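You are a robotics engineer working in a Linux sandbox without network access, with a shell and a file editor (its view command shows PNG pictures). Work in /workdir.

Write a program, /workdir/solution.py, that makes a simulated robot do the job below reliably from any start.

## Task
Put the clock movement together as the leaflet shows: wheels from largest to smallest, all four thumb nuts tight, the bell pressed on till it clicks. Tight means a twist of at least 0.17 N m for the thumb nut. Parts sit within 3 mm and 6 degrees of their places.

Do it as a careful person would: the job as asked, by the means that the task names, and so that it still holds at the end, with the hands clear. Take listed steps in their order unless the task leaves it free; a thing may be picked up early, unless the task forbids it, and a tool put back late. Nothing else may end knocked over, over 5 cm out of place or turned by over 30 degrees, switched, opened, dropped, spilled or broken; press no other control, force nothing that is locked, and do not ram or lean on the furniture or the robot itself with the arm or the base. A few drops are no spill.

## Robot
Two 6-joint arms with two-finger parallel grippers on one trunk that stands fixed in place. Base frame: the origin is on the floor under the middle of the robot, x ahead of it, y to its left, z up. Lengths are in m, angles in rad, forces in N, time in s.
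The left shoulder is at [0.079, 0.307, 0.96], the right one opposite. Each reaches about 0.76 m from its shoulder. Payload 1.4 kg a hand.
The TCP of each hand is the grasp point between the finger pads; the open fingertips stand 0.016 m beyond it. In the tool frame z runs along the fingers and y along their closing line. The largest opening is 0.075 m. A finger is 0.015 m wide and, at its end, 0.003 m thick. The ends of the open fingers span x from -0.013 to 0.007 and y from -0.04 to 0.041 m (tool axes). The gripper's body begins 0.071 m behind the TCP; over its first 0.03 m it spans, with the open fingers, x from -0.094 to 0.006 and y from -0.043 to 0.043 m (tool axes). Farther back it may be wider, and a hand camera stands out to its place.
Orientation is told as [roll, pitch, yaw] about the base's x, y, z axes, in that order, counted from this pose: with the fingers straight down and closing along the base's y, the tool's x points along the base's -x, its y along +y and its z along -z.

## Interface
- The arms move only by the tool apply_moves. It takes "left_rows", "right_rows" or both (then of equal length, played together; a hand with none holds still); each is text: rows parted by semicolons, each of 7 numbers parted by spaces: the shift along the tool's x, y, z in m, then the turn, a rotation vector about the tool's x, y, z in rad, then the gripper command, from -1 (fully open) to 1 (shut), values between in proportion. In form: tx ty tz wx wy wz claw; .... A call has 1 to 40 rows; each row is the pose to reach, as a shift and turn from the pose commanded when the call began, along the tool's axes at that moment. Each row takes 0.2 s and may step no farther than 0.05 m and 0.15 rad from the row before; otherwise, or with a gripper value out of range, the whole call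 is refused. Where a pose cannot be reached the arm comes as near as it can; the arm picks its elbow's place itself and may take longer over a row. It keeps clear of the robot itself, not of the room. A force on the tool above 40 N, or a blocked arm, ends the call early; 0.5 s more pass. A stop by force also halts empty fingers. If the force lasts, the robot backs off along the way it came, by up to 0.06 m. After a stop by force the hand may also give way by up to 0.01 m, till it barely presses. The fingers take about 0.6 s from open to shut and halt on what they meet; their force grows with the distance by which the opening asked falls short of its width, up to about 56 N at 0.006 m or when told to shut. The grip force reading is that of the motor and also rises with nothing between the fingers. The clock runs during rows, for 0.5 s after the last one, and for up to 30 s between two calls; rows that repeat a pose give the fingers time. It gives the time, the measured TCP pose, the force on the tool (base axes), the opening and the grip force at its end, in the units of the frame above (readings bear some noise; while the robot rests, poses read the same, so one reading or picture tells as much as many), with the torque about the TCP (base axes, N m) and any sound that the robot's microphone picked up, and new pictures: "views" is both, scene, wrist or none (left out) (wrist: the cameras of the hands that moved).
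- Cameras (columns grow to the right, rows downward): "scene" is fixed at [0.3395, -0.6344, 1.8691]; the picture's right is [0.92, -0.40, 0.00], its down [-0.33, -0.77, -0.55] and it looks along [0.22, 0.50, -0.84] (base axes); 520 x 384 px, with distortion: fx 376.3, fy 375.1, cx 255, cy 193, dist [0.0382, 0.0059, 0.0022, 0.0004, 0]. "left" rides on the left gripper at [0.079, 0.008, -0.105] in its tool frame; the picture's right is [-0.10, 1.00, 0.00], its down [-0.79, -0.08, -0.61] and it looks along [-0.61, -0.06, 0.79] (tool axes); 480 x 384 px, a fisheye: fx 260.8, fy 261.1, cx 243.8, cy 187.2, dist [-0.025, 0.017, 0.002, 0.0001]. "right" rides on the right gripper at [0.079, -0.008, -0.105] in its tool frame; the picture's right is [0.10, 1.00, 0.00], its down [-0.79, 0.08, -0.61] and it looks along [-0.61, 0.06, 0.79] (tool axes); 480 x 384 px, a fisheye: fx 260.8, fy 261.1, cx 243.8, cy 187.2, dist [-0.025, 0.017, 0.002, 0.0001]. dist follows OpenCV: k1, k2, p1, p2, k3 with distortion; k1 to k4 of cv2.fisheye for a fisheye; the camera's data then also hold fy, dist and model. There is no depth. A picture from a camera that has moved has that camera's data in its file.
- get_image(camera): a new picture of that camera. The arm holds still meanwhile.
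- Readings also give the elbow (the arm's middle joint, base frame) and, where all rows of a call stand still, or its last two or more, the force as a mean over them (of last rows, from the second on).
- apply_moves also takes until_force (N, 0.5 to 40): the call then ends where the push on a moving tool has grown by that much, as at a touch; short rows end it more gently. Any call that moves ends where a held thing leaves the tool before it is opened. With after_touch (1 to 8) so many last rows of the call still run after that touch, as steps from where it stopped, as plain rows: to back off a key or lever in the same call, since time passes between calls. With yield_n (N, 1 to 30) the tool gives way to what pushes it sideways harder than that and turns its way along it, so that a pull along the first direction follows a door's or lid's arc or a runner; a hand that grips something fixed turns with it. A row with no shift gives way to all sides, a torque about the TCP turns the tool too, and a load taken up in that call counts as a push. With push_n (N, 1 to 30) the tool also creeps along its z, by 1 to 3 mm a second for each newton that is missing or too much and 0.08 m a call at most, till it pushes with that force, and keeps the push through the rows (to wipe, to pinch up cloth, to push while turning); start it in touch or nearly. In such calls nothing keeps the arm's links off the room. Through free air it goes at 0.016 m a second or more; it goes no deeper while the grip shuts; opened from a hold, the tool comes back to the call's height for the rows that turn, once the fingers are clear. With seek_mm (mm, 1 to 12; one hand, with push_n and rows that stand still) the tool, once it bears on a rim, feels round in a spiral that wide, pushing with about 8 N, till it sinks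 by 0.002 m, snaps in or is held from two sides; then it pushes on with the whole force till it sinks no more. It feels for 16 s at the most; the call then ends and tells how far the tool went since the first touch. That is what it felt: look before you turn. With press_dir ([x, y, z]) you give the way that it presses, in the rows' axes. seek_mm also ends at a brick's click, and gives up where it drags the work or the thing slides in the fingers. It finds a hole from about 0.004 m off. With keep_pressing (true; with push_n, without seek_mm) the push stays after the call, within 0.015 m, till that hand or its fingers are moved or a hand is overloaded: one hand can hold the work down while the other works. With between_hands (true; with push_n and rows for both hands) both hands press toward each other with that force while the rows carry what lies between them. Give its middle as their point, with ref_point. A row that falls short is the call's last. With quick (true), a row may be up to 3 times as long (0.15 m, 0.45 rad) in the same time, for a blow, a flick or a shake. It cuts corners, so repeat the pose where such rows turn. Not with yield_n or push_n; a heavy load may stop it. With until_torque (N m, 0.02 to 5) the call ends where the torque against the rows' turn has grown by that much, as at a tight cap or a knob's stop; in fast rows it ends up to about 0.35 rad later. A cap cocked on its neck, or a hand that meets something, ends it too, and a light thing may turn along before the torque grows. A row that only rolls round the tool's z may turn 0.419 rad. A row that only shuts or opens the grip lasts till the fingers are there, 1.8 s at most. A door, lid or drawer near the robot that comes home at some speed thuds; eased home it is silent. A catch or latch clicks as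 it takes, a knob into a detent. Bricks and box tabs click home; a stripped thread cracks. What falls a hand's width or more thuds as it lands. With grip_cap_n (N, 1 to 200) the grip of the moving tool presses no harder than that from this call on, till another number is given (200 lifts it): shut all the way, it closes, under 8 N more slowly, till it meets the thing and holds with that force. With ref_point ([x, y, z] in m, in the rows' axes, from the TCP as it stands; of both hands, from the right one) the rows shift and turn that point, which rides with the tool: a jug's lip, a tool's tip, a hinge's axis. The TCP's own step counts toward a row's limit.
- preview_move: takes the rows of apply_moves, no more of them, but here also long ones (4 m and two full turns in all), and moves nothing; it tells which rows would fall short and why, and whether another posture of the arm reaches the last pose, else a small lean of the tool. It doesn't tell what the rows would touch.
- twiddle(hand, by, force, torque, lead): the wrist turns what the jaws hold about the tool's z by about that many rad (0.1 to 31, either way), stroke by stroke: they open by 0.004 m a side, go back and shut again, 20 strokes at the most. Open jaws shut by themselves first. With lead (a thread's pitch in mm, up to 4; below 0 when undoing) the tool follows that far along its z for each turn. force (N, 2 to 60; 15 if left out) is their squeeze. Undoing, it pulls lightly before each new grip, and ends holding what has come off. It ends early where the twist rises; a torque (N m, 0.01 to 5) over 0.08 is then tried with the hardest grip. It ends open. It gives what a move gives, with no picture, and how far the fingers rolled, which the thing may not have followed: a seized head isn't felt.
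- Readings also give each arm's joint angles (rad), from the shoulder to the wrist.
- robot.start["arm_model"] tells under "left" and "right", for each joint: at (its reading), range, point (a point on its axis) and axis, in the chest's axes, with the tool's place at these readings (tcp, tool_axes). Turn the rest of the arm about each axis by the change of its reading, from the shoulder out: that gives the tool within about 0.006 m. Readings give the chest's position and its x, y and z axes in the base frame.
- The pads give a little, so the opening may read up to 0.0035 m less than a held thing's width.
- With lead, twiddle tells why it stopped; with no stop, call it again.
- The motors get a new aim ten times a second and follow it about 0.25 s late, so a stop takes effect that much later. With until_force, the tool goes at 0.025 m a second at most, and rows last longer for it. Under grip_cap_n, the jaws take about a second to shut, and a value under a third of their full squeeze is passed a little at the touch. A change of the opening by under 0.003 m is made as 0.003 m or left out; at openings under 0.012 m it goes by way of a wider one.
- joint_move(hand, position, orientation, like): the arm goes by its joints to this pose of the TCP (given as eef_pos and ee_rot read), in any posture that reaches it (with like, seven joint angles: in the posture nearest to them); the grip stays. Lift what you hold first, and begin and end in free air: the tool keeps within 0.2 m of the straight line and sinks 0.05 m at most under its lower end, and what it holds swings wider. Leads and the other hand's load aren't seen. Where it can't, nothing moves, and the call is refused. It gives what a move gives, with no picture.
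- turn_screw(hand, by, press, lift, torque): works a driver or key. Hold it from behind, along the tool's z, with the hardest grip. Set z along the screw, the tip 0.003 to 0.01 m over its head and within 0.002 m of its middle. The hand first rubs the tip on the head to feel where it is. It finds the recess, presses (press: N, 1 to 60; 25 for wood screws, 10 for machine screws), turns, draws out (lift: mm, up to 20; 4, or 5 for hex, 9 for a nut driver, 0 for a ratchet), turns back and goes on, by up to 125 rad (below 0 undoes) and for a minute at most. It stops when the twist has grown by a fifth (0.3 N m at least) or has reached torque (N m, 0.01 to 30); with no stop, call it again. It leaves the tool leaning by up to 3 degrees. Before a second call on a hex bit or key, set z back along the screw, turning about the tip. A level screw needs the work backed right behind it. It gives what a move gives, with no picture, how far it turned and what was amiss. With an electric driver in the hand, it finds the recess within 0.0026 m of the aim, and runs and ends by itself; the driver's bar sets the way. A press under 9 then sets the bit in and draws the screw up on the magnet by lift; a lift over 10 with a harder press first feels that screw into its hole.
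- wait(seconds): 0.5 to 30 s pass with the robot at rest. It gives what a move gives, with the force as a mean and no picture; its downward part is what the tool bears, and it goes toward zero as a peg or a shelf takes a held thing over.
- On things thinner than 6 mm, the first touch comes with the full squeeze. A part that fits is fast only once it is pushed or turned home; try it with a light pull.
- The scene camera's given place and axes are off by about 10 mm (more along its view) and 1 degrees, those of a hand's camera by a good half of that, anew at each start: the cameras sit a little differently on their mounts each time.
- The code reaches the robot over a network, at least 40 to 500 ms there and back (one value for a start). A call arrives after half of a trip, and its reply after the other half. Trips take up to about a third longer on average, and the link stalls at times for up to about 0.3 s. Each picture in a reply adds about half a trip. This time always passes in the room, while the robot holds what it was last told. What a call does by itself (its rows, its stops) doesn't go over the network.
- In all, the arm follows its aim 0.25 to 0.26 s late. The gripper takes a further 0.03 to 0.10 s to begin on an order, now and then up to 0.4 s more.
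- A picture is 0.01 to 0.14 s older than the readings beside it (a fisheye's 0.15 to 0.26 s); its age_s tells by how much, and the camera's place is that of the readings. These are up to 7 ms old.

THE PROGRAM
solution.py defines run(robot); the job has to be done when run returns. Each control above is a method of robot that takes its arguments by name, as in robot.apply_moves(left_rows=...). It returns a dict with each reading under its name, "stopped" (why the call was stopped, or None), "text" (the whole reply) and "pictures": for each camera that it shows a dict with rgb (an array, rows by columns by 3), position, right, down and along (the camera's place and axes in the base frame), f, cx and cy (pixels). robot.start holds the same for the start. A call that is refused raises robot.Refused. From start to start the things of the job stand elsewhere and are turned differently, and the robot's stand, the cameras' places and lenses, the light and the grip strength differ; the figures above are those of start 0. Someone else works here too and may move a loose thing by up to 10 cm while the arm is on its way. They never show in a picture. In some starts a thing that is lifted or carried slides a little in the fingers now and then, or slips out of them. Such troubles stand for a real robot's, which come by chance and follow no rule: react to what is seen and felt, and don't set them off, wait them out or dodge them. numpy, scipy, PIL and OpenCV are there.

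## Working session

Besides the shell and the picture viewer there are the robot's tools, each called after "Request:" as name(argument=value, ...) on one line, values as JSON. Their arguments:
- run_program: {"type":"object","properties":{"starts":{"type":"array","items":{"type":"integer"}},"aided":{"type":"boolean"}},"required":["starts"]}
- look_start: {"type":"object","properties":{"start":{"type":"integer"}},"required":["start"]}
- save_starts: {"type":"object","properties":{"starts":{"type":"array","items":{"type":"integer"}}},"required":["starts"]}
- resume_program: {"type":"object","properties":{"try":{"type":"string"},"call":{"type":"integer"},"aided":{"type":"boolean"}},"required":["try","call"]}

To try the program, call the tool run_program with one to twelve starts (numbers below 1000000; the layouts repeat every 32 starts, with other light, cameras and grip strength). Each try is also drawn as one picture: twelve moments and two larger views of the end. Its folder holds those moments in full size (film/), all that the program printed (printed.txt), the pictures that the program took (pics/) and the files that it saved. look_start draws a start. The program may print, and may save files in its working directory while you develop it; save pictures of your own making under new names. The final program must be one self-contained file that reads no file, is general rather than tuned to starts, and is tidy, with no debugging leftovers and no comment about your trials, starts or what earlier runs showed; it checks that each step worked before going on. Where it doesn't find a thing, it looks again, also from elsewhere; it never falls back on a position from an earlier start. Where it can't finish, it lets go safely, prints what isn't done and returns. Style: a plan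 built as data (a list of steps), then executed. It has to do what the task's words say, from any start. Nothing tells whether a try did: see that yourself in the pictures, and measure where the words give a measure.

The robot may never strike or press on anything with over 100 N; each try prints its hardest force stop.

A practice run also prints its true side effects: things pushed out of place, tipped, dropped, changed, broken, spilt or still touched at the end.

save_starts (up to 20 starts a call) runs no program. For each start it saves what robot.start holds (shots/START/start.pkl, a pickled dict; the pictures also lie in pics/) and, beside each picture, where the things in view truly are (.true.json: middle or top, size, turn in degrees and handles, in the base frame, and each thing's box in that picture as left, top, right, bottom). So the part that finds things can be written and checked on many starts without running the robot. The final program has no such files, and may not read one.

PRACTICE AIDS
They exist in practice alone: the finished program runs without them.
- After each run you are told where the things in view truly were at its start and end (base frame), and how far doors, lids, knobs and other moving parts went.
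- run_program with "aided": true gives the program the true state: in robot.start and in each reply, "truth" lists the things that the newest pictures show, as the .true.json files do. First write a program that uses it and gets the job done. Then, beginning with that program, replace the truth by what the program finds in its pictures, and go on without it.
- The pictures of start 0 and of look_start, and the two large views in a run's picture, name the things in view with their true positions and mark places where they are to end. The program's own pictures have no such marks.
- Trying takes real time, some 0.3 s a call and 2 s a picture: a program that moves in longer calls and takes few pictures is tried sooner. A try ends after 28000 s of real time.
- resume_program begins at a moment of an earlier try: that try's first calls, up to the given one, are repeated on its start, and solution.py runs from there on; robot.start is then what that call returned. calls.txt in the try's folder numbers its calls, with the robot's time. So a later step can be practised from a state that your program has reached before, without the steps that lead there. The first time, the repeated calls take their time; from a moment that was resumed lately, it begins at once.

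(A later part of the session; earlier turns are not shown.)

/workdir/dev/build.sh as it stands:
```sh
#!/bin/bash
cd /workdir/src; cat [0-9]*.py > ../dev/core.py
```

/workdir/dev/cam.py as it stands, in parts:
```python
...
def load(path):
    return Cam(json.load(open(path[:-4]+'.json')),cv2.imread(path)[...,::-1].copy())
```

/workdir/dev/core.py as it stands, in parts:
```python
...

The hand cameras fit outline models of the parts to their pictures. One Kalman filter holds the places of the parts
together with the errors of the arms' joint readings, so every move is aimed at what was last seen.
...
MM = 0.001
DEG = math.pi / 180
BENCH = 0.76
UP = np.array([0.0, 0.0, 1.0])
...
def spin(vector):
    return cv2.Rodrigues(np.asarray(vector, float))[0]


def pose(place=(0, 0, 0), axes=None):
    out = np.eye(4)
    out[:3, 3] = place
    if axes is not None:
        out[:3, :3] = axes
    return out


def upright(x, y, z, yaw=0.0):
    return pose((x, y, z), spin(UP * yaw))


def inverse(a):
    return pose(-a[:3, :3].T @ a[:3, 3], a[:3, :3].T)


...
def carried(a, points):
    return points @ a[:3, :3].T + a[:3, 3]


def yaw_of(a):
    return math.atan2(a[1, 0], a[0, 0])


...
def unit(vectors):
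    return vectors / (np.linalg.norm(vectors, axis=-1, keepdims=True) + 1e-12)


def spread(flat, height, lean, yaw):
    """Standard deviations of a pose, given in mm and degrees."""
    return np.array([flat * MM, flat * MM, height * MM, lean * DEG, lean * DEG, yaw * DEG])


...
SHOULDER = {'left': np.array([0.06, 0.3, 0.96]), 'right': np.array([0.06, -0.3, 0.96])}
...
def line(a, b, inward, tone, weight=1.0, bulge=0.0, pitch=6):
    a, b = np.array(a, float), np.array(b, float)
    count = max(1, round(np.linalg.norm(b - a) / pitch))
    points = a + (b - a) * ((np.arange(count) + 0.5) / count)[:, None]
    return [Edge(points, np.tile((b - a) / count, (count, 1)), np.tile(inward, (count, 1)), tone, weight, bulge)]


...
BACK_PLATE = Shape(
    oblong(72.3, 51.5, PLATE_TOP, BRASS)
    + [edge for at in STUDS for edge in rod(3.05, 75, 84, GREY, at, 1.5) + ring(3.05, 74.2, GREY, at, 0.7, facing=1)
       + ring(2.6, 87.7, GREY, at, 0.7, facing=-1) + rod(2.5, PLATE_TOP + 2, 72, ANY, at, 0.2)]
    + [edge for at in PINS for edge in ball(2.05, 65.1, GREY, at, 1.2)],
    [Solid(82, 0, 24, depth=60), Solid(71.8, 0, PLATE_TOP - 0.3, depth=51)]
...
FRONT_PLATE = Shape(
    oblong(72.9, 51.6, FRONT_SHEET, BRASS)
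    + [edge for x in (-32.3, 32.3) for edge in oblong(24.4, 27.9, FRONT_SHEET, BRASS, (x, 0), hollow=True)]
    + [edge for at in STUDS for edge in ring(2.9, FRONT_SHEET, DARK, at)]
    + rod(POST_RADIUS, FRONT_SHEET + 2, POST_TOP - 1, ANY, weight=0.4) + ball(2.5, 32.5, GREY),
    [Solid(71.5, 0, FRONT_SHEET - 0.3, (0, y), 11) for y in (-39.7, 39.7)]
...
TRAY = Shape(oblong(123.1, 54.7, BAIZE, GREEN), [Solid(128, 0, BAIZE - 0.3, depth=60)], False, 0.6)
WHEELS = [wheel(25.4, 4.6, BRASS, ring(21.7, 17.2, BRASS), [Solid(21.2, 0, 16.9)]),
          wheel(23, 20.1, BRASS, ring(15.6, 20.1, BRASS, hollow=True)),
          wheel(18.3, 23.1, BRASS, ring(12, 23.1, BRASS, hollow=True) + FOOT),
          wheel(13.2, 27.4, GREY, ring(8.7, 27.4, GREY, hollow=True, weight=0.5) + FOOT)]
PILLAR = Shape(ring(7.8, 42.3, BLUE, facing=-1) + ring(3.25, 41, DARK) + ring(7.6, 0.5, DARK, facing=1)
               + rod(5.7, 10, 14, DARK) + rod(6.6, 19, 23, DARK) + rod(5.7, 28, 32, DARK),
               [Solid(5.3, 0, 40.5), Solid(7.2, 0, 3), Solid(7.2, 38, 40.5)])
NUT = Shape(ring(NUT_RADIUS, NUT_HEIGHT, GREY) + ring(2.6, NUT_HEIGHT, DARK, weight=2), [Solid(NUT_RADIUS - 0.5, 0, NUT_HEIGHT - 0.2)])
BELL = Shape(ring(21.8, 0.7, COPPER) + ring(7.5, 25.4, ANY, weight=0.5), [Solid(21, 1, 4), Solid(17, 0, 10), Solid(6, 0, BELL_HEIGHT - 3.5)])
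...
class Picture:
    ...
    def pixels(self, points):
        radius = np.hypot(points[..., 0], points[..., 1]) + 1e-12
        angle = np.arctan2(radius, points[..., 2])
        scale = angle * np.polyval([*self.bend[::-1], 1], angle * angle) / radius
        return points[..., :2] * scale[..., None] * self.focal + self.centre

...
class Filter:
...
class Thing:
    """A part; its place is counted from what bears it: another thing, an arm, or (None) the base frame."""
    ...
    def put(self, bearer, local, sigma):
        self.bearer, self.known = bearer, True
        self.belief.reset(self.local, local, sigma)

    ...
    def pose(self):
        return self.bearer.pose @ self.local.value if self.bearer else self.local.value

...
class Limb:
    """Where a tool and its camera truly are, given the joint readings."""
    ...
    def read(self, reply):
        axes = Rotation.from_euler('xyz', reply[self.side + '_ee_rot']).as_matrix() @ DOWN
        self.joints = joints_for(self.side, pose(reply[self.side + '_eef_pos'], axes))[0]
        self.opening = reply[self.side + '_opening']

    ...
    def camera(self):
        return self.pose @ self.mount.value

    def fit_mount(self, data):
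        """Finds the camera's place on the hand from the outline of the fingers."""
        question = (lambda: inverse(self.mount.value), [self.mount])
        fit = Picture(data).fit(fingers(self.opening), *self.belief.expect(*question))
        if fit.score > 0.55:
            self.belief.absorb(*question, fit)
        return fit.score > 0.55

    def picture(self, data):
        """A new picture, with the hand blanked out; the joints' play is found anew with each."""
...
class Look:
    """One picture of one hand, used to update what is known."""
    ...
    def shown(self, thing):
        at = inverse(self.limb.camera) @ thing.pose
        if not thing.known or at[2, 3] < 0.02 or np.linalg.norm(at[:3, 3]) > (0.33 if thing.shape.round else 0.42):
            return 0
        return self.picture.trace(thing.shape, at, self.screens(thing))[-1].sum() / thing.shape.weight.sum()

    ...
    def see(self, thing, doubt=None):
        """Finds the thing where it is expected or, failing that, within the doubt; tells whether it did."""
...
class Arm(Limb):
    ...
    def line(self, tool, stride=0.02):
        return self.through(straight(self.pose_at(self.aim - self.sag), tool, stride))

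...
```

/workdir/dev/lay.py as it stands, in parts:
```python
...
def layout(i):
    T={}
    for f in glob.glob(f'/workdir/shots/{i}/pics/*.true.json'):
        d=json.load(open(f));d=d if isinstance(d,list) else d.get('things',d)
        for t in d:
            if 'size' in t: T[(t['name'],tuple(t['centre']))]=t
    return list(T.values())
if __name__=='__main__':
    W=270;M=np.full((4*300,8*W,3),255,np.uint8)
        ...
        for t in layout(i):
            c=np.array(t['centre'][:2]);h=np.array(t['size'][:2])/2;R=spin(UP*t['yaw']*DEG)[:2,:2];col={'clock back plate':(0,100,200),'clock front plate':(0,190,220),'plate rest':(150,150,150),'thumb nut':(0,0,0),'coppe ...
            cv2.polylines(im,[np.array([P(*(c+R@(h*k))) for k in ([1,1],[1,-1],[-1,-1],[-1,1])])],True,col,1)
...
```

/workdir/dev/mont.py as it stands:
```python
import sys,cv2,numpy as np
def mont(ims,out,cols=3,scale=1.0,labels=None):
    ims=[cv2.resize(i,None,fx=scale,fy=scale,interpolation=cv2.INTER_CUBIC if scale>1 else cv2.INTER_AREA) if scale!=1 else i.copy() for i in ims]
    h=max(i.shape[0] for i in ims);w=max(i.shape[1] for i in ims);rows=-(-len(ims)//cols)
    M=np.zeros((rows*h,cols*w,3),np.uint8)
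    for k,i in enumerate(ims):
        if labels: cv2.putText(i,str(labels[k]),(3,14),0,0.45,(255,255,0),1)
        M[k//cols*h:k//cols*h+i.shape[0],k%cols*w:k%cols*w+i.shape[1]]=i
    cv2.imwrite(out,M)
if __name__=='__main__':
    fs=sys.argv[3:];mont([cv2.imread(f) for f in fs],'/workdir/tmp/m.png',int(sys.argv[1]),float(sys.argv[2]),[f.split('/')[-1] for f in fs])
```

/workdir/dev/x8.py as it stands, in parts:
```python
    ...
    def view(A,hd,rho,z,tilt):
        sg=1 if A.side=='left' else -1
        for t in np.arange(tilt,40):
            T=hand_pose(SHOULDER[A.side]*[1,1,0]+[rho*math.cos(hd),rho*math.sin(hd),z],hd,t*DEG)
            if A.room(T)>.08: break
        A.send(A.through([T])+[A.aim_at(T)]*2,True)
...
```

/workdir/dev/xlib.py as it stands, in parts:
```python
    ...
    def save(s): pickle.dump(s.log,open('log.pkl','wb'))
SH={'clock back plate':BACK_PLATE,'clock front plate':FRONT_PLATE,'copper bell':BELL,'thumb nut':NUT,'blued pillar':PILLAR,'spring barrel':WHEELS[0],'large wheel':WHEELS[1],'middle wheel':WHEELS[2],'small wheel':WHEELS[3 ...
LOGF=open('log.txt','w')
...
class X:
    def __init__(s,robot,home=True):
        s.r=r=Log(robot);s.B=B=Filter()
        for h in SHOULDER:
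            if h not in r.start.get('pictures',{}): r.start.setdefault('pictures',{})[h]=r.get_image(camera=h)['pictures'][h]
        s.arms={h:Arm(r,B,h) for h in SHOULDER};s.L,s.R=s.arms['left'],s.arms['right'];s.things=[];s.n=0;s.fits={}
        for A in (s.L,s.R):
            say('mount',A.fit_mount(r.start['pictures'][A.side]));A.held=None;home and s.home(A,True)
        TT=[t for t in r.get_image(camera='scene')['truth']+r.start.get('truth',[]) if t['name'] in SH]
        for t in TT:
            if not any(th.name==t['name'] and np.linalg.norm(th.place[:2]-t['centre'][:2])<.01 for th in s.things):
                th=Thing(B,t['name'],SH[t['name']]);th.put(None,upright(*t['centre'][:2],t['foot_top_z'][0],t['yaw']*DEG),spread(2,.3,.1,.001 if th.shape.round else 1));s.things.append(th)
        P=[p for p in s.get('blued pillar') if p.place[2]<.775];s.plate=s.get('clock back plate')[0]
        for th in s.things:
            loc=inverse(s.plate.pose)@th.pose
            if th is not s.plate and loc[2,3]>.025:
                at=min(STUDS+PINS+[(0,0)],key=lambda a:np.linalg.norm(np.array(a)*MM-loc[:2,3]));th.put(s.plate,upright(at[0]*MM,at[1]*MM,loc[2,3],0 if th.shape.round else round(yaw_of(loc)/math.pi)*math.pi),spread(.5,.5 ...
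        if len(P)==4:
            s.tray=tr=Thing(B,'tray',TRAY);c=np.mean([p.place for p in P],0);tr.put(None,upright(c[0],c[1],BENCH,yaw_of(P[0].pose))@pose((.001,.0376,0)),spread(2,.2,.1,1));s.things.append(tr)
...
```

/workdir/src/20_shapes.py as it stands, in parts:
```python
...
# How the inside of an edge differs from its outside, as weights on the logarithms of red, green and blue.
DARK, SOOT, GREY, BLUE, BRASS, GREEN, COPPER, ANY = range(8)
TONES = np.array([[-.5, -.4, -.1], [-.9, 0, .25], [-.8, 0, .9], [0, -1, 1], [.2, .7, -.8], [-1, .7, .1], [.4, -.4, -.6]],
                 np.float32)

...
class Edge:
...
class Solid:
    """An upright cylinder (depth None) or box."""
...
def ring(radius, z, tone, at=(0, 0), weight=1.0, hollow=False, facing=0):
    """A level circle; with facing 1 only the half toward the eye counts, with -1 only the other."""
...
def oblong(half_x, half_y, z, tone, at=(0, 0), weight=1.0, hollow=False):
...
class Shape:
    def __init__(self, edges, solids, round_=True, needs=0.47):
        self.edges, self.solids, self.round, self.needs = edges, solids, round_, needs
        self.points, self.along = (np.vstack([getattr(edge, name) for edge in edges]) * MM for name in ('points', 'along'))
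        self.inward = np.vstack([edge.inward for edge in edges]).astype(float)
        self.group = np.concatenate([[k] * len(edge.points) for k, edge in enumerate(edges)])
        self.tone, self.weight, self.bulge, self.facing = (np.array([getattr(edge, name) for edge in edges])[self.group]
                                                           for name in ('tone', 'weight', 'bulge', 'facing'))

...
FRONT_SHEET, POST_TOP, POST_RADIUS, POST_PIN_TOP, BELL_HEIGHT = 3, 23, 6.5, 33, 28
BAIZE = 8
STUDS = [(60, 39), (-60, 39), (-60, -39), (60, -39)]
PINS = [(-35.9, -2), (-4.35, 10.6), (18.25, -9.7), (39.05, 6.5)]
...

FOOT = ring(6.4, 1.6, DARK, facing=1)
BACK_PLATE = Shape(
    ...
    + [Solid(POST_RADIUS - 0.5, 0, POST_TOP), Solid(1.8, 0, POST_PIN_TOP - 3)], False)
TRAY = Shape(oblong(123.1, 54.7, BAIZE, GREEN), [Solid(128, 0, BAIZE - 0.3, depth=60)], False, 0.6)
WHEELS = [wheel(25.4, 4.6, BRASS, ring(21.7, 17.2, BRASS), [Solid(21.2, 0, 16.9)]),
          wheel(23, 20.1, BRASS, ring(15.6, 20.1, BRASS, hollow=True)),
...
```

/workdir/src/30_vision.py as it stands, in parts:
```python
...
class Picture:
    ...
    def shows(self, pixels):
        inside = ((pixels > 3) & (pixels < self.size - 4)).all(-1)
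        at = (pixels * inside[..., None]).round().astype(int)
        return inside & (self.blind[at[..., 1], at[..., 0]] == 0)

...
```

View /workdir/tmp/m.png

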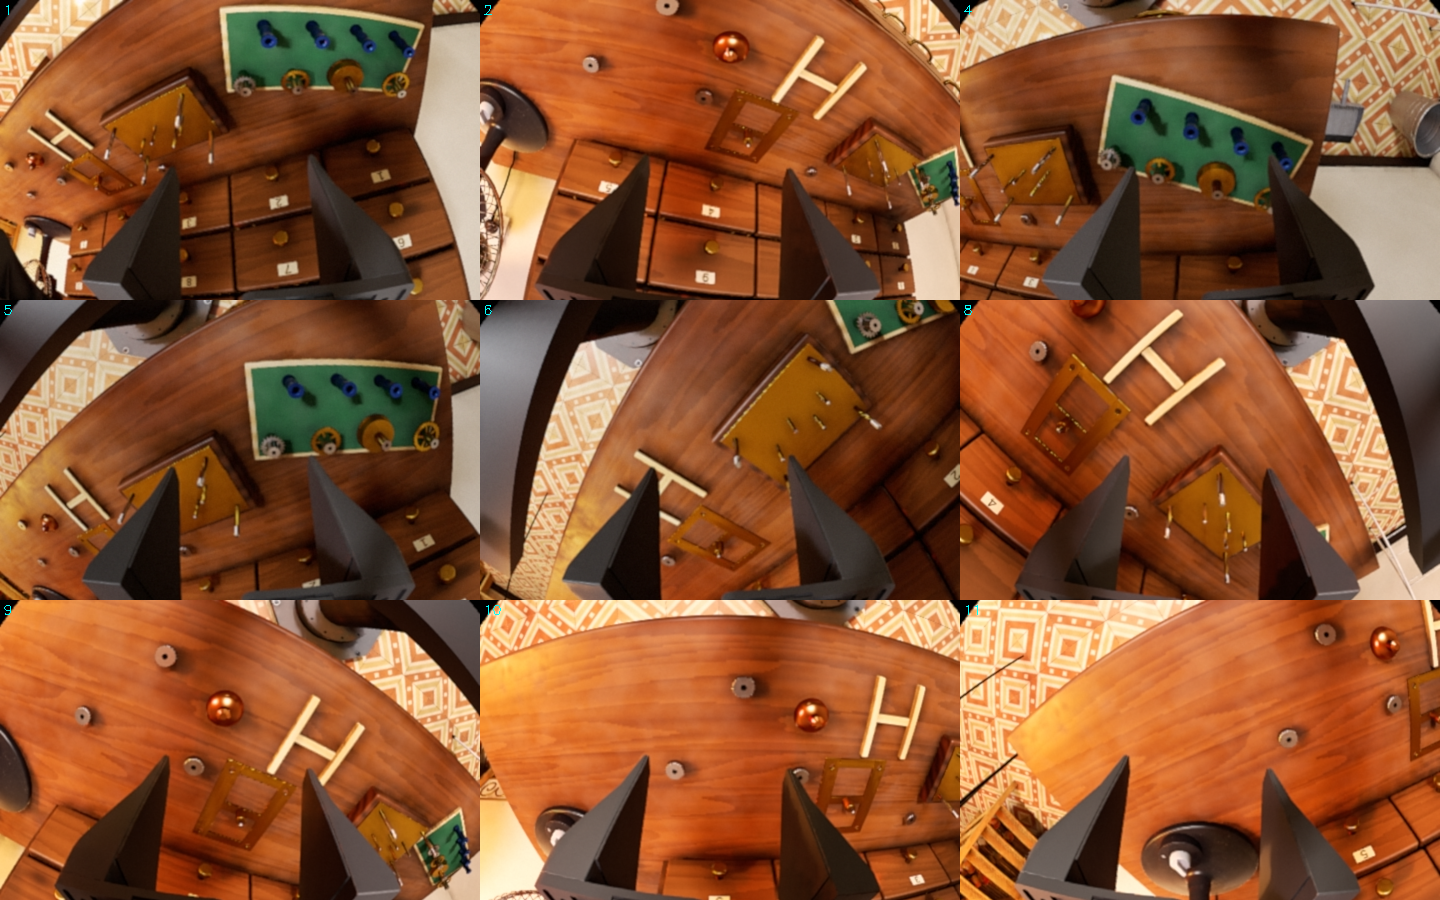

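```bash
cd /workdir/dev; ./build.sh; cat > s2.py <<'E'
import pickle,sys
from core import *
from lay import layout
np.set_printoptions(precision=3,suppress=True,linewidth=200)
SH={'clock back plate':BACK_PLATE,'clock front plate':FRONT_PLATE,'copper bell':BELL,'thumb nut':NUT,'blued pillar':PILLAR,'spring barrel':WHEELS[0],'large wheel':WHEELS[1],'middle wheel':WHEELS[2],'small wheel':WHEELS[3]}
RUNS=[0,2,3,6,7,10,12,15,19,20,26,29]
def calibrated(k):
    L=pickle.load(open(f'../runs/017_start{k}/log.pkl','rb'));B=Filter();st=L[0][2]
    limbs={h:Limb(B,h,st) for h in SHOULDER}
    for h in limbs: limbs[h].fit_mount(st['pictures'][h])
    T=layout(k);things=[]
    for t in T:
        if t['name'] in SH:
            th=Thing(B,t['name'],SH[t['name']]);th.put(None,upright(*t['centre'][:2],t['foot_top_z'][0],t['yaw']*DEG),spread(1,.5,.3 if t['tilt']<2 else 5,.001 if th.shape.round else .7));things.append(th)
    P=[p for p in things if p.name=='blued pillar']
    if len(P)==4:
        tr=Thing(B,'tray',TRAY);c=np.mean([p.place for p in P],0);tr.put(None,upright(c[0],c[1],BENCH,yaw_of(P[0].pose))@pose((.001,.0376,0)),spread(2,.2,.1,1));things.append(tr)
    out={}
    for rnd in range(2):
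      for i in (4,5,6,1,8,9,10,2,11):
        o=L[i][2];h=[c for c in o['pictures'] if c!='scene'][0];A=limbs[h];A.read(o);lk=Look(A,o['pictures'][h],things)
        for th in sorted(things,key=lambda t:(t.shape.round,t.name!='tray',-lk.shown(t))): lk.see(th)
        out[i]=(lk.picture,A.camera.copy(),{t.name:f.score for t,f in lk.fits.items()})
    return out,things,limbs
def rays(pic,uv):
    d=(uv-pic.centre)/pic.focal;r=np.linalg.norm(d,axis=-1);a=r.copy()
    for _ in range(6): a=r/np.polyval([*pic.bend[::-1],1],a*a)
    return np.c_[d/r[:,None]*np.sin(a)[:,None],np.cos(a)]
if __name__=='__main__':
    R={}
    for k in RUNS:
        out,things,limbs=calibrated(k);R[k]=out
        rest=[t for t in layout(k) if t['name']=='plate rest']
        print(k,[(t['centre'],t['yaw']) for t in rest],limbs['left'].offsets.value/DEG,limbs['right'].offsets.value/DEG)
    pickle.dump(R,open('../tmp/cal17.pkl','wb'))
E
time python s2.py; python -c "
from lay import *
for i in range(32):
    print(i,[(t['centre'][:2],t['yaw']) for t in layout(i) if t['name']=='plate rest'],end='; ')
print(set(t['name'] for i in range(32) for t in layout(i)))
"
```

```text
0 [([0.488, -0.305, 0.765], -90.0)] [ 0.748  0.281 -0.749  1.342  1.037 -1.291] [-0.884 -0.332  0.481  1.064 -1.863 -1.048]
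2 [([0.439, -0.31, 0.765], -90.0)] [-0.626 -1.502  1.272 -1.051 -1.73  -0.783] [ 0.163 -0.016 -0.12   0.885  0.342 -1.046]
3 [] [-0.193  0.584 -1.05   0.713 -0.356  1.575] [ 0.12  -0.036 -0.894  1.3   -0.367 -3.614]
6 [([0.388, -0.155, 0.765], -90.0)] [-1.382 -0.657  0.213 -0.25  -3.067 -0.788] [ 0.482 -0.145 -0.214  0.162  1.174  3.372]
7 [([0.438, -0.305, 0.765], -90.0)] [-0.287 -3.572  5.215 -6.096 -0.761 -7.62 ] [-0.134 -0.259 -0.489 -1.068  0.025  0.615]
10 [([0.538, -0.205, 0.765], -90.0)] [ 0.139 -0.429  0.15   0.508 -0.237 -2.25 ] [0. 0. 0. 0. 0. 0.]
12 [([0.338, -0.105, 0.765], -90.0)] [ 0.171  1.17  -1.771  2.272 -0.141  3.827] [-0.317  1.384 -2.183  3.172 -0.221 -1.226]
15 [] [-0.59  -0.314  0.038 -0.139 -1.608 -1.14 ] [-0.156  0.075 -0.975  0.753  0.078  1.9  ]
19 [([0.388, -0.305, 0.765], -90.0)] [ 0.181  1.042 -1.567  1.802 -1.347 -0.094] [ 1.129 -0.058 -0.421 -0.957  2.529  3.255]
20 [] [-0.015 -0.453  0.156  0.137 -0.656 -2.962] [ 0.434 -0.083 -0.333  3.236  1.691  1.849]
26 [([0.388, -0.255, 0.765], -90.0)] [-1.233 -1.571  1.521 -3.547 -1.528  1.146] [ 0.777 -1.332  0.835 -3.247 -0.558  1.512]
29 [([0.432, -0.135, 0.765], -85.0)] [ 0.639  1.144 -1.419  2.712 -0.148  0.846] [-0.215  0.882 -1.782  2.164 -0.814  0.708]
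0 [([0.488, -0.305], -90.0)]; 1 []; 2 [([0.439, -0.31], -90.0)]; 3 []; 4 [([0.384, -0.321], -118.0)]; 5 [([0.358, -0.178], -86.0)]; 6 [([0.388, -0.155], -90.0)]; 7 [([0.438, -0.305], -90.0)]; 8 [([0.44, -0.163], -94.0)]; 9 []; 10 [([0.538, -0.205], -90.0)]; 11 [([0.44, -0.208], -109.0)]; 12 [([0.338, -0.105], -90.0)]; 13 [([0.438, -0.205], -90.0)]; 14 [([0.485, -0.262], -88.0)]; 15 []; 16 [([0.451, -0.319], -79.0)]; 17 [([0.412, -0.288], -89.0)]; 18 []; 19 [([0.388, -0.305], -90.0)]; 20 []; 21 []; 22 []; 23 [([0.388, -0.205], -90.0)]; 24 [([0.388, -0.205], -90.0)]; 25 []; 26 [([0.388, -0.255], -90.0)]; 27 [([0.417, -0.326], -108.0)]; 28 []; 29 [([0.432, -0.135], -85.0)]; 30 []; 31 [([0.422, -0.263], -93.0)]; {'large wheel', 'clock back plate', 'plate rest', 'green baize board', 'middle wheel', 'blued pillar', 'clock front plate', 'thumb nut', 'spring barrel', 'copper bell', 'small wheel'}
real	0m14.461s
user	0m14.774s
sys	0m1.705s
```

```bash
cd /workdir/dev; cat > s3.py <<'E'
from s2 import *
R=pickle.load(open('../tmp/cal17.pkl','rb'))
def blobs(pic):
    c=pic.colours;pale=c[...,2]+c[...,1]-c[...,0]
    top=cv2.morphologyEx(pale,cv2.MORPH_TOPHAT,np.ones((31,31),np.uint8));m=((top>.7)&(pic.blind==0)).astype(np.uint8);m=cv2.morphologyEx(m,cv2.MORPH_CLOSE,np.ones((3,3),np.uint8))
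    out=[]
    for ct in cv2.findContours(m,cv2.RETR_EXTERNAL,cv2.CHAIN_APPROX_SIMPLE)[0]:
        h=cv2.convexHull(ct);a=cv2.contourArea(h)
        if 25<a<900 and cv2.contourArea(ct)>.7*a:
            M=cv2.moments(h);out.append((M['m10']/a,M['m01']/a))
    return np.array(out).reshape(-1,2)
for k in RUNS:
    Q=[]
    for i,(pic,cam,_) in R[k].items():
        b=blobs(pic)
        for d in rays(pic,b)@cam[:3,:3].T:
            if d[0]>.2: Q.append((i,cam[:3,3],d))
    P=[]
    for a in Q:
        for b in Q:
            if a[0]<b[0] and a[2]@b[2]<.985:
                t=np.linalg.lstsq(np.c_[a[2],-b[2]],b[1]-a[1],rcond=None)[0];p,q=a[1]+t[0]*a[2],b[1]+t[1]*b[2]
                if np.linalg.norm(p-q)<.004 and .80<p[2]<1.15 and .5<p[0]<.9: P.append((p+q)/2)
    P=np.array(P).reshape(-1,3);C=[]
    while len(P):
        n=(np.linalg.norm(P[:,None]-P,axis=2)<.008);j=n.sum(1).argmax()
        if n[j].sum()<3: break
        C.append((*P[n[j]].mean(0),n[j].sum()));P=P[~n[j]]
    rest=[t['centre'][:2] for t in layout(k) if t['name']=='plate rest']
    print(k,rest,' | '.join('%.3f %.3f %.3f (%d)'%c for c in sorted(C,key=lambda c:(round(c[2],1),c[1]))))
E
python s3.py
```

```text
0 [[0.488, -0.305]] 
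2 [[0.439, -0.31]] 0.543 -0.330 0.834 (3)
3 [] 
6 [[0.388, -0.155]] 
7 [[0.438, -0.305]] 0.586 -0.181 0.837 (5)
10 [[0.538, -0.205]] 
12 [[0.338, -0.105]] 
15 [] 
19 [[0.388, -0.305]] 
20 [] 
26 [[0.388, -0.255]] 0.639 0.048 0.853 (3)
29 [[0.432, -0.135]] 
```

```bash
cd /workdir/dev; cat > s4.py <<'E'
from s2 import *
from mont import mont
R=pickle.load(open('../tmp/cal17.pkl','rb'))
def wall(pic,cam,x,ys=(.45,-.55),zs=(1.1,.74),px=.0016):
    Y,Z=np.meshgrid(np.arange(*ys,-px),np.arange(*zs,-px));P=np.stack([Y*0+x,Y,Z],-1);uv=pic.pixels(carried(inverse(cam),P)).astype(np.float32)
    return cv2.remap(pic.rgb[...,::-1],uv,None,cv2.INTER_LINEAR).astype(np.uint8)
ims=[];lb=[]
for k,x in ((12,.585),(0,.735),(26,.635)):
    for i in (1,2):
        im=wall(*R[k][i][:2],x);ims.append(im);lb.append(f'{k} {i}')
mont(ims,'../tmp/m.png',2,1,lb)
E
python s4.py
```

```text
(no output)
```

View /workdir/tmp/m.png

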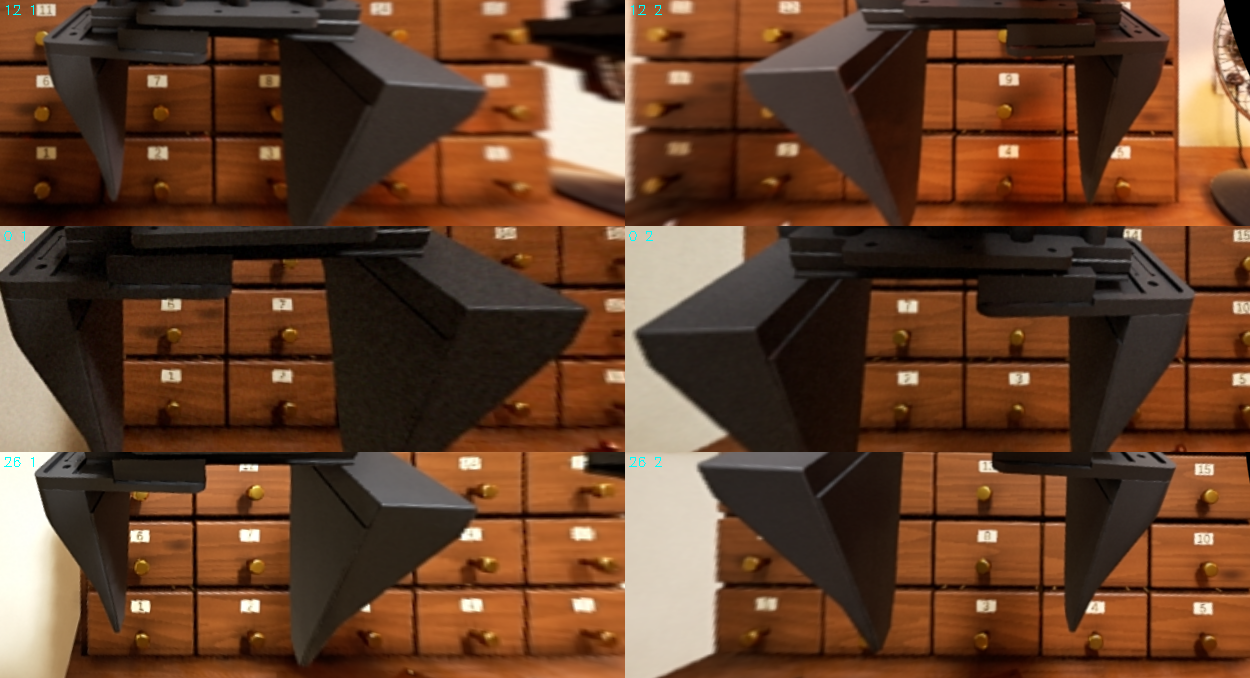

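```bash
cd /workdir/dev; cat > s5.py <<'E'
from s2 import *
from mont import mont
R=pickle.load(open('../tmp/cal17.pkl','rb'))
def flat(pic,cam,at,z,half=(.08,.07),px=.0004):
    X,Y=np.meshgrid(np.arange(-half[0],half[0],px),np.arange(-half[1],half[1],px));P=carried(at,np.stack([X,Y,X*0+z],-1));uv=pic.pixels(carried(inverse(cam),P)).astype(np.float32)
    im=cv2.remap(pic.rgb[...,::-1],uv,None,cv2.INTER_CUBIC).clip(0,255).astype(np.uint8)
    for t in range(0,400,25): cv2.line(im,(t,0),(t,6),(255,255,255));cv2.line(im,(0,t),(6,t),(255,255,255))
    return im
ims=[]
for k,i in ((12,8),(12,10),(26,9),(0,10)):
    t=[t for t in layout(k) if t['name']=='plate rest'][0];print(t)
    ims.append(flat(*R[k][i][:2],upright(*t['centre'][:2],BENCH,t['yaw']*DEG),.01))
mont(ims,'../tmp/m.png',4,1)
print([t for i in range(32) for t in layout(i) if t['name']=='green baize board'][:2])
E
python s5.py
```

```text
{'name': 'plate rest', 'centre': [0.338, -0.105, 0.765], 'size': [0.08, 0.112, 0.01], 'yaw': -90.0, 'tilt': 0, 'foot_top_z': [0.76, 0.77], 'box': [46, 99, 119, 176]}
{'name': 'plate rest', 'centre': [0.338, -0.105, 0.765], 'size': [0.08, 0.112, 0.01], 'yaw': -90.0, 'tilt': 0, 'foot_top_z': [0.76, 0.77], 'box': [46, 99, 119, 176]}
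{'name': 'plate rest', 'centre': [0.388, -0.255, 0.765], 'size': [0.08, 0.112, 0.01], 'yaw': -90.0, 'tilt': 0, 'foot_top_z': [0.76, 0.77], 'box': [-48, 186, -9, 225]}
{'name': 'plate rest', 'centre': [0.488, -0.305, 0.765], 'size': [0.08, 0.112, 0.01], 'yaw': -90.0, 'tilt': 0, 'foot_top_z': [0.76, 0.77], 'box': [-19, 179, 11, 212]}
[{'name': 'green baize board', 'centre': [0.429, 0.296, 0.772], 'size': [0.26, 0.124, 0.024], 'yaw': -84.0, 'tilt': 0, 'foot_top_z': [0.76, 0.784], 'box': [82, 146, 232, 231]}, {'name': 'green baize board', 'centre': [0.528, 0.348, 0.772], 'size': [0.26, 0.124, 0.024], 'yaw': -94.0, 'tilt': 0, 'foot_top_z': [0.76, 0.784], 'box': [125, 202, 256, 249]}]
```

View /workdir/tmp/m.png

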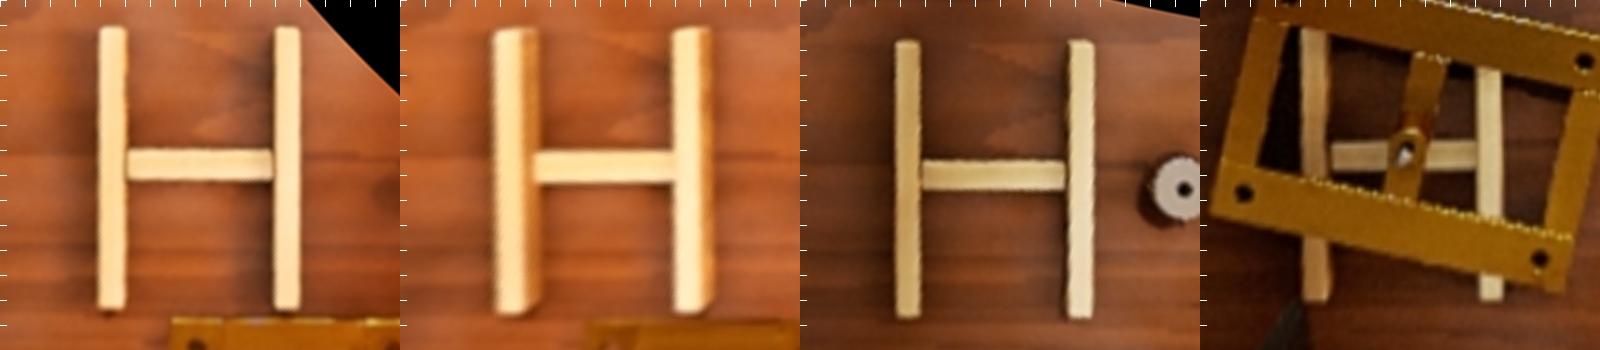

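```bash
cd /workdir/src; python - <<'E'
import re
s=open('20_shapes.py').read()
s=s.replace("""DARK, SOOT, GREY, BLUE, BRASS, GREEN, COPPER, ANY = range(8)
TONES = np.array([[-.5, -.4, -.1], [-.9, 0, .25], [-.8, 0, .9], [0, -1, 1], [.2, .7, -.8], [-1, .7, .1], [.4, -.4, -.6]],
                 np.float32)""","""DARK, SOOT, GREY, BLUE, BRASS, GREEN, COPPER, PALE, ANY = range(9)
TONES = np.array([[-.5, -.4, -.1], [-.9, 0, .25], [-.8, 0, .9], [0, -1, 1], [.2, .7, -.8], [-1, .7, .1], [.4, -.4, -.6],
                  [-.2, .4, .3]], np.float32)""")
s=s.replace("""    def __init__(self, edges, solids, round_=True, needs=0.47):
        self.edges, self.solids, self.round, self.needs = edges, solids, round_, needs
""","""    def __init__(self, edges, solids, round_=True, needs=0.47):
        self.edges, self.solids, self.round, self.needs = edges, solids, round_, needs
""")
s=s.replace("""TRAY = Shape(oblong(123.1, 54.7, BAIZE, GREEN), [Solid(128, 0, BAIZE - 0.3, depth=60)], False, 0.6)
""","""TRAY = Shape(oblong(123.1, 54.7, BAIZE, GREEN), [Solid(130, 0, BAIZE - 0.3, depth=62)], False, 0.6)
REST = Shape([edge for x in (-35, 35) for edge in oblong(5, 56, REST_HEIGHT, PALE, (x, 0))],
             [Solid(4.5, 0, REST_HEIGHT - 0.3, (x, 0), 56) for x in (-35, 35)] + [Solid(30, 0, 5, depth=6)], False)
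CHEST = Shape([label(y, z) for y in np.arange(-2, 3) * 178 for z in (95, 209, 323)], [], False)
""")
s=s.replace("BAIZE = 8\n","BAIZE, REST_HEIGHT = 8, 10\n")
s=s.replace("""FOOT = ring(""","""def label(y, z):
    \"\"\"A drawer's label, on the plane x = 0.\"\"\"
    edge, stand = oblong(10, 15, 0, PALE)[0], np.array([[0, 0, 1], [0, 1, 0], [1, 0, 0]])
    return Edge(edge.points @ stand + [0, y, z], edge.along @ stand, edge.inward @ stand, PALE)


FOOT = ring(""")
open('20_shapes.py','w').write(s)
s=open('30_vision.py').read()
s=s.rstrip('\n')+'''

    def level_edges(self, camera, grid, tone):
        """On a level grid of points: the way in which the tone rises, of length near 1 at an edge, and what is in view."""
        pixels = self.pixels(carried(inverse(camera), grid)).astype(np.float32)
        shown = self.shows(pixels).astype(np.float32)
        level = cv2.GaussianBlur(cv2.remap(self.colours, pixels, None, cv2.INTER_LINEAR) @ TONES[tone], (0, 0), 0.8)
        rise = np.dstack(np.gradient(level))
        return np.dstack([rise / (np.linalg.norm(rise, axis=2, keepdims=True) + self.EDGE), np.ones_like(shown)]) * shown[..., None]

    def scan(self, camera, shape, middle, reach, count):
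        """Upright poses round a middle at which the shape's level edges lie best on edges, each with its score."""
        pitch = (1.5 if shape.round else 3.5) * MM
        use = np.flatnonzero((shape.bulge == 0) & (shape.tone != ANY) & (shape.facing == 0))
        border, size = int(np.linalg.norm(shape.points[use, :2], axis=1).max() / pitch) + 2, int(reach / pitch)
        ticks = np.arange(-size - border, size + border + 1) * pitch
        grid = np.dstack([*np.meshgrid(ticks, ticks, indexing='ij'), np.zeros((len(ticks),) * 2)]) + middle
        kinds = list(zip(shape.points[use, 2], shape.tone[use]))
        edges = {(z, tone): self.level_edges(camera, grid + UP * z, tone).astype(np.float32) for z, tone in set(kinds)}
        yaws, scores = [0.0] if shape.round else np.arange(0, math.pi, 3 * pitch / (border * pitch) / 2), []
        for yaw in yaws:
            cells, inward = (shape.points[use] @ spin(UP * yaw).T / pitch).round().astype(int) + border, shape.inward[use] @ spin(UP * yaw).T
            total = np.zeros((2 * size + 1, 2 * size + 1, 2), np.float32)
            for kind, (row, column, _), way, weight in zip(kinds, cells, inward, shape.weight[use]):
                total += cv2.transform(edges[kind][row:row + len(total), column:column + len(total)],
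                                       weight * np.array([[way[0], way[1], 0], [0, 0, 1]]))
            scores.append(total[..., 0] / np.maximum(total[..., 1], 0.75 * shape.weight[use].sum()))
        best, turn, found = np.max(scores, 0), np.argmax(scores, 0), []
        for _ in range(count):
            row, column = np.unravel_index(best.argmax(), best.shape)
            found.append((best[row, column], upright(*grid[row + border, column + border], yaws[turn[row, column]])))
            cv2.circle(best, (int(column), int(row)), 6, -1, -1)
        return found
'''
open('30_vision.py','w').write(s+'\n\n')
E
cd ../dev; ./build.sh; cat > s6.py <<'E'
from s2 import *
import time
for k in map(int,sys.argv[1:]):
    L=pickle.load(open(f'../runs/017_start{k}/log.pkl','rb'));B=Filter();st=L[0][2];T=layout(k)
    limbs={h:Limb(B,h,st) for h in SHOULDER}
    for h in limbs: limbs[h].fit_mount(st['pictures'][h])
    cal=pickle.load(open('../tmp/cal17.pkl','rb'))[k]
    P=[t for t in T if t['name']=='blued pillar'];c=np.mean([p['centre'] for p in P],0);tp=upright(c[0],c[1],BENCH,P[0]['yaw']*DEG)@pose((.001,.0376,0))
    T.append(dict(name='tray',centre=tp[:3,3],yaw=P[0]['yaw']))
    for name,sh,n in (('tray',TRAY,2),('clock back plate',BACK_PLATE,2),('clock front plate',FRONT_PLATE,2),('plate rest',REST,2),('copper bell',BELL,2),('thumb nut',NUT,5)):
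        s='';t0=time.time()
        for i in (1,2,4,5,6,8,9,10,11):
            o=L[i][2];h=[c for c in o['pictures'] if c!='scene'][0];A=limbs[h];A.read(o);pic=A.picture(o['pictures'][h]);cam=A.camera if not sh.round else cal[i][1]
            mid=cam[:3,3]*[1,1,0]+unit(cam[:3,2]*[1,1,0])*.12+UP*(BENCH+(.005 if sh is FRONT_PLATE else 0))
            for sc,at in pic.scan(cam,sh,mid,.24,n):
                d=min([np.linalg.norm(at[:2,3]-t['centre'][:2]) for t in T if t['name']==name]+[9])
                if d<.04: s+=' %d:%.0f/%.0f'%(i,sc*100,d/MM)
                elif sc>(.3 if not sh.round else .35): s+=' %d:X%.0f'%(i,sc*100)
        print(k,name[-9:],s,'t%.0f'%(time.time()-t0))
E
python s6.py 12 0 7
```

```text
12 tray  1:74/9 1:51/31 2:X31 2:X30 4:74/8 4:54/28 5:73/7 5:54/28 6:X35 6:X34 8:X35 8:X30 9:X32 9:X32 10:X37 10:X36 11:X34 11:X33 t6
12 ack plate  1:74/21 1:X45 2:X43 2:X39 4:74/22 4:X48 5:84/9 5:49/38 6:83/7 6:X74 8:81/15 8:48/18 9:X46 9:X43 10:X55 10:X43 11:X47 11:X43 t3
12 ont plate  1:X34 1:X32 2:43/13 2:X38 5:X42 6:64/11 6:X52 8:34/9 8:X34 9:45/3 9:X37 10:55/11 10:X37 t6
12 late rest  1:X50 1:X49 2:71/19 2:X60 4:X49 4:X49 5:X51 5:X46 6:70/16 6:58/37 8:82/11 8:65/27 9:81/9 9:68/28 10:81/10 10:63/34 11:X39 11:X37 t2
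12 pper bell  1:X69 1:X60 2:67/1 2:X45 4:X56 4:X55 5:X65 5:X54 6:X48 6:X47 8:48/1 8:X46 9:76/0 9:44/15 10:73/1 10:X46 11:X40 11:X37 t0
12 thumb nut  1:X77 1:X69 1:X68 1:X68 1:X66 2:87/2 2:85/5 2:70/2 2:X52 2:X44 4:X74 4:X71 4:X65 4:X63 4:X56 5:X77 5:X67 5:X67 5:X57 5:X52 6:X53 6:X50 6:X49 6:X45 6:X45 8:85/1 8:74/3 8:X48 8:X44 8:X43 9:85/2 9:83/4 9:82/2 9:X50 9:X48 10:86/3 10:85/4 10:X61 10:58/3 10:X52 11:83/3 11:82/5 11:X45 11:41/12 11:X40 t0
0 tray  1:70/10 1:X50 2:X36 2:X35 4:77/8 4:53/14 5:72/4 5:57/36 6:70/15 6:X56 8:62/19 8:52/21 9:X36 9:X34 10:X33 10:X32 11:X40 11:X40 t6
0 ack plate  1:X45 1:X44 2:X80 2:74/15 4:X46 4:X45 5:X45 5:X42 6:79/10 6:54/23 8:81/9 8:55/40 9:86/7 9:X83 10:80/16 10:X71 11:X53 11:X50 t3
0 ont plate  1:X35 1:X30 2:66/20 2:X39 6:X33 8:X33 8:X31 9:79/8 9:X42 10:81/9 10:X42 11:75/18 11:X40 t6
0 late rest  1:X68 1:X67 2:61/26 2:52/6 4:X46 4:X45 5:X57 5:X53 6:X50 6:X48 8:X56 8:X54 9:61/10 9:X52 10:60/13 10:47/33 11:53/22 11:X49 t2
0 pper bell  1:X45 1:X44 2:X53 2:X47 4:X63 4:X52 5:X73 5:X53 6:X48 6:X45 8:X53 8:X50 9:X47 9:X46 10:67/8 10:X50 11:X46 11:X43 t0
0 thumb nut  1:X59 1:X56 1:X53 1:X50 1:X46 2:73/4 2:X54 2:47/22 2:X46 2:X45 4:X76 4:X70 4:X51 4:X51 4:X48 5:X72 5:X72 5:X69 5:X50 5:X47 6:X77 6:X76 6:X76 6:X76 6:62/3 8:X78 8:X74 8:68/3 8:X68 8:X49 9:62/3 9:61/3 9:X56 9:X56 9:52/21 10:70/4 10:X55 10:X50 10:X48 10:47/21 11:81/6 11:X53 11:X53 11:X51 11:X49 t0
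7 tray  1:X53 1:X50 2:X39 2:X32 4:X60 4:X45 5:74/28 5:X58 6:68/5 6:50/36 8:62/24 8:X45 9:X43 9:X38 10:X36 10:X33 11:X38 11:X37 t6
7 ack plate  1:X43 1:X41 2:X50 2:X47 4:X45 4:X44 5:X48 5:X43 6:55/34 6:X52 8:63/14 8:X53 9:X64 9:57/33 10:X71 10:52/17 11:X82 11:X50 t3
7 ont plate  2:66/18 2:X38 8:X31 9:77/10 9:X45 10:79/11 10:X44 11:69/20 11:X44 t6
7 late rest  1:X52 1:X49 2:56/20 2:X55 4:X46 4:X46 5:X59 5:X54 6:X55 6:X50 8:X53 8:X52 9:65/10 9:X60 10:63/13 10:56/13 11:X55 11:54/14 t2
7 pper bell  1:X56 1:X51 2:X44 2:X41 4:X66 4:X47 5:X63 5:X56 6:X50 6:X49 8:X54 8:X49 9:X53 9:X48 10:55/3 10:X50 11:83/3 11:X43 t0
7 thumb nut  1:X59 1:X54 1:X53 1:X51 1:X48 2:56/1 2:X55 2:X53 2:X53 2:X52 4:X75 4:X50 4:X48 4:X47 4:X46 5:X74 5:X74 5:X68 5:X65 5:X49 6:X77 6:X75 6:X74 6:X58 6:X57 8:X69 8:X67 8:X67 8:X54 8:X52 9:82/1 9:77/4 9:X64 9:X55 9:X55 10:86/2 10:82/4 10:69/1 10:63/3 10:X51 11:88/3 11:84/2 11:59/4 11:56/22 11:X50 t0
```

```bash
cd /workdir/dev; cat > s7.py <<'E'
from s2 import *
from mont import mont
ims=[];lb=[]
for k,x in ((12,.585),(26,.635),(0,.735),(10,.785)):
    st=pickle.load(open(f'../runs/017_start{k}/log.pkl','rb'))[0][2];d=st['pictures']['scene'];im=np.asarray(d['rgb'],np.uint8)[...,::-1].copy()
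    Rm=np.array([d['right'],d['down'],d['along']]);K=np.array([[d['f'],0,d['cx']],[0,d['fy'],d['cy']],[0,0,1]])
    im=cv2.resize(im,None,fx=1.4,fy=1.4,interpolation=cv2.INTER_CUBIC)
    for z in (.76,1.115):
        P=np.array([[x,y,z] for y in np.linspace(-.55,.45,21)]);uv=cv2.projectPoints((P-d['position'])@Rm.T,np.zeros(3),np.zeros(3),K,np.array(d['dist']))[0][:,0]
        for p in uv: cv2.circle(im,tuple((p*1.4).round().astype(int)),1,(0,255,0),-1)
    ims.append(im[:480,200:]);lb.append(k);print(k,d['position'])
mont(ims,'../tmp/m.png',2,1,lb)
E
python s7.py
```

```text
12 [-0.346 -0.75   1.834]
26 [-0.608  0.97   2.083]
0 [ 0.34  -0.634  1.869]
10 [0.406 0.636 1.816]
```

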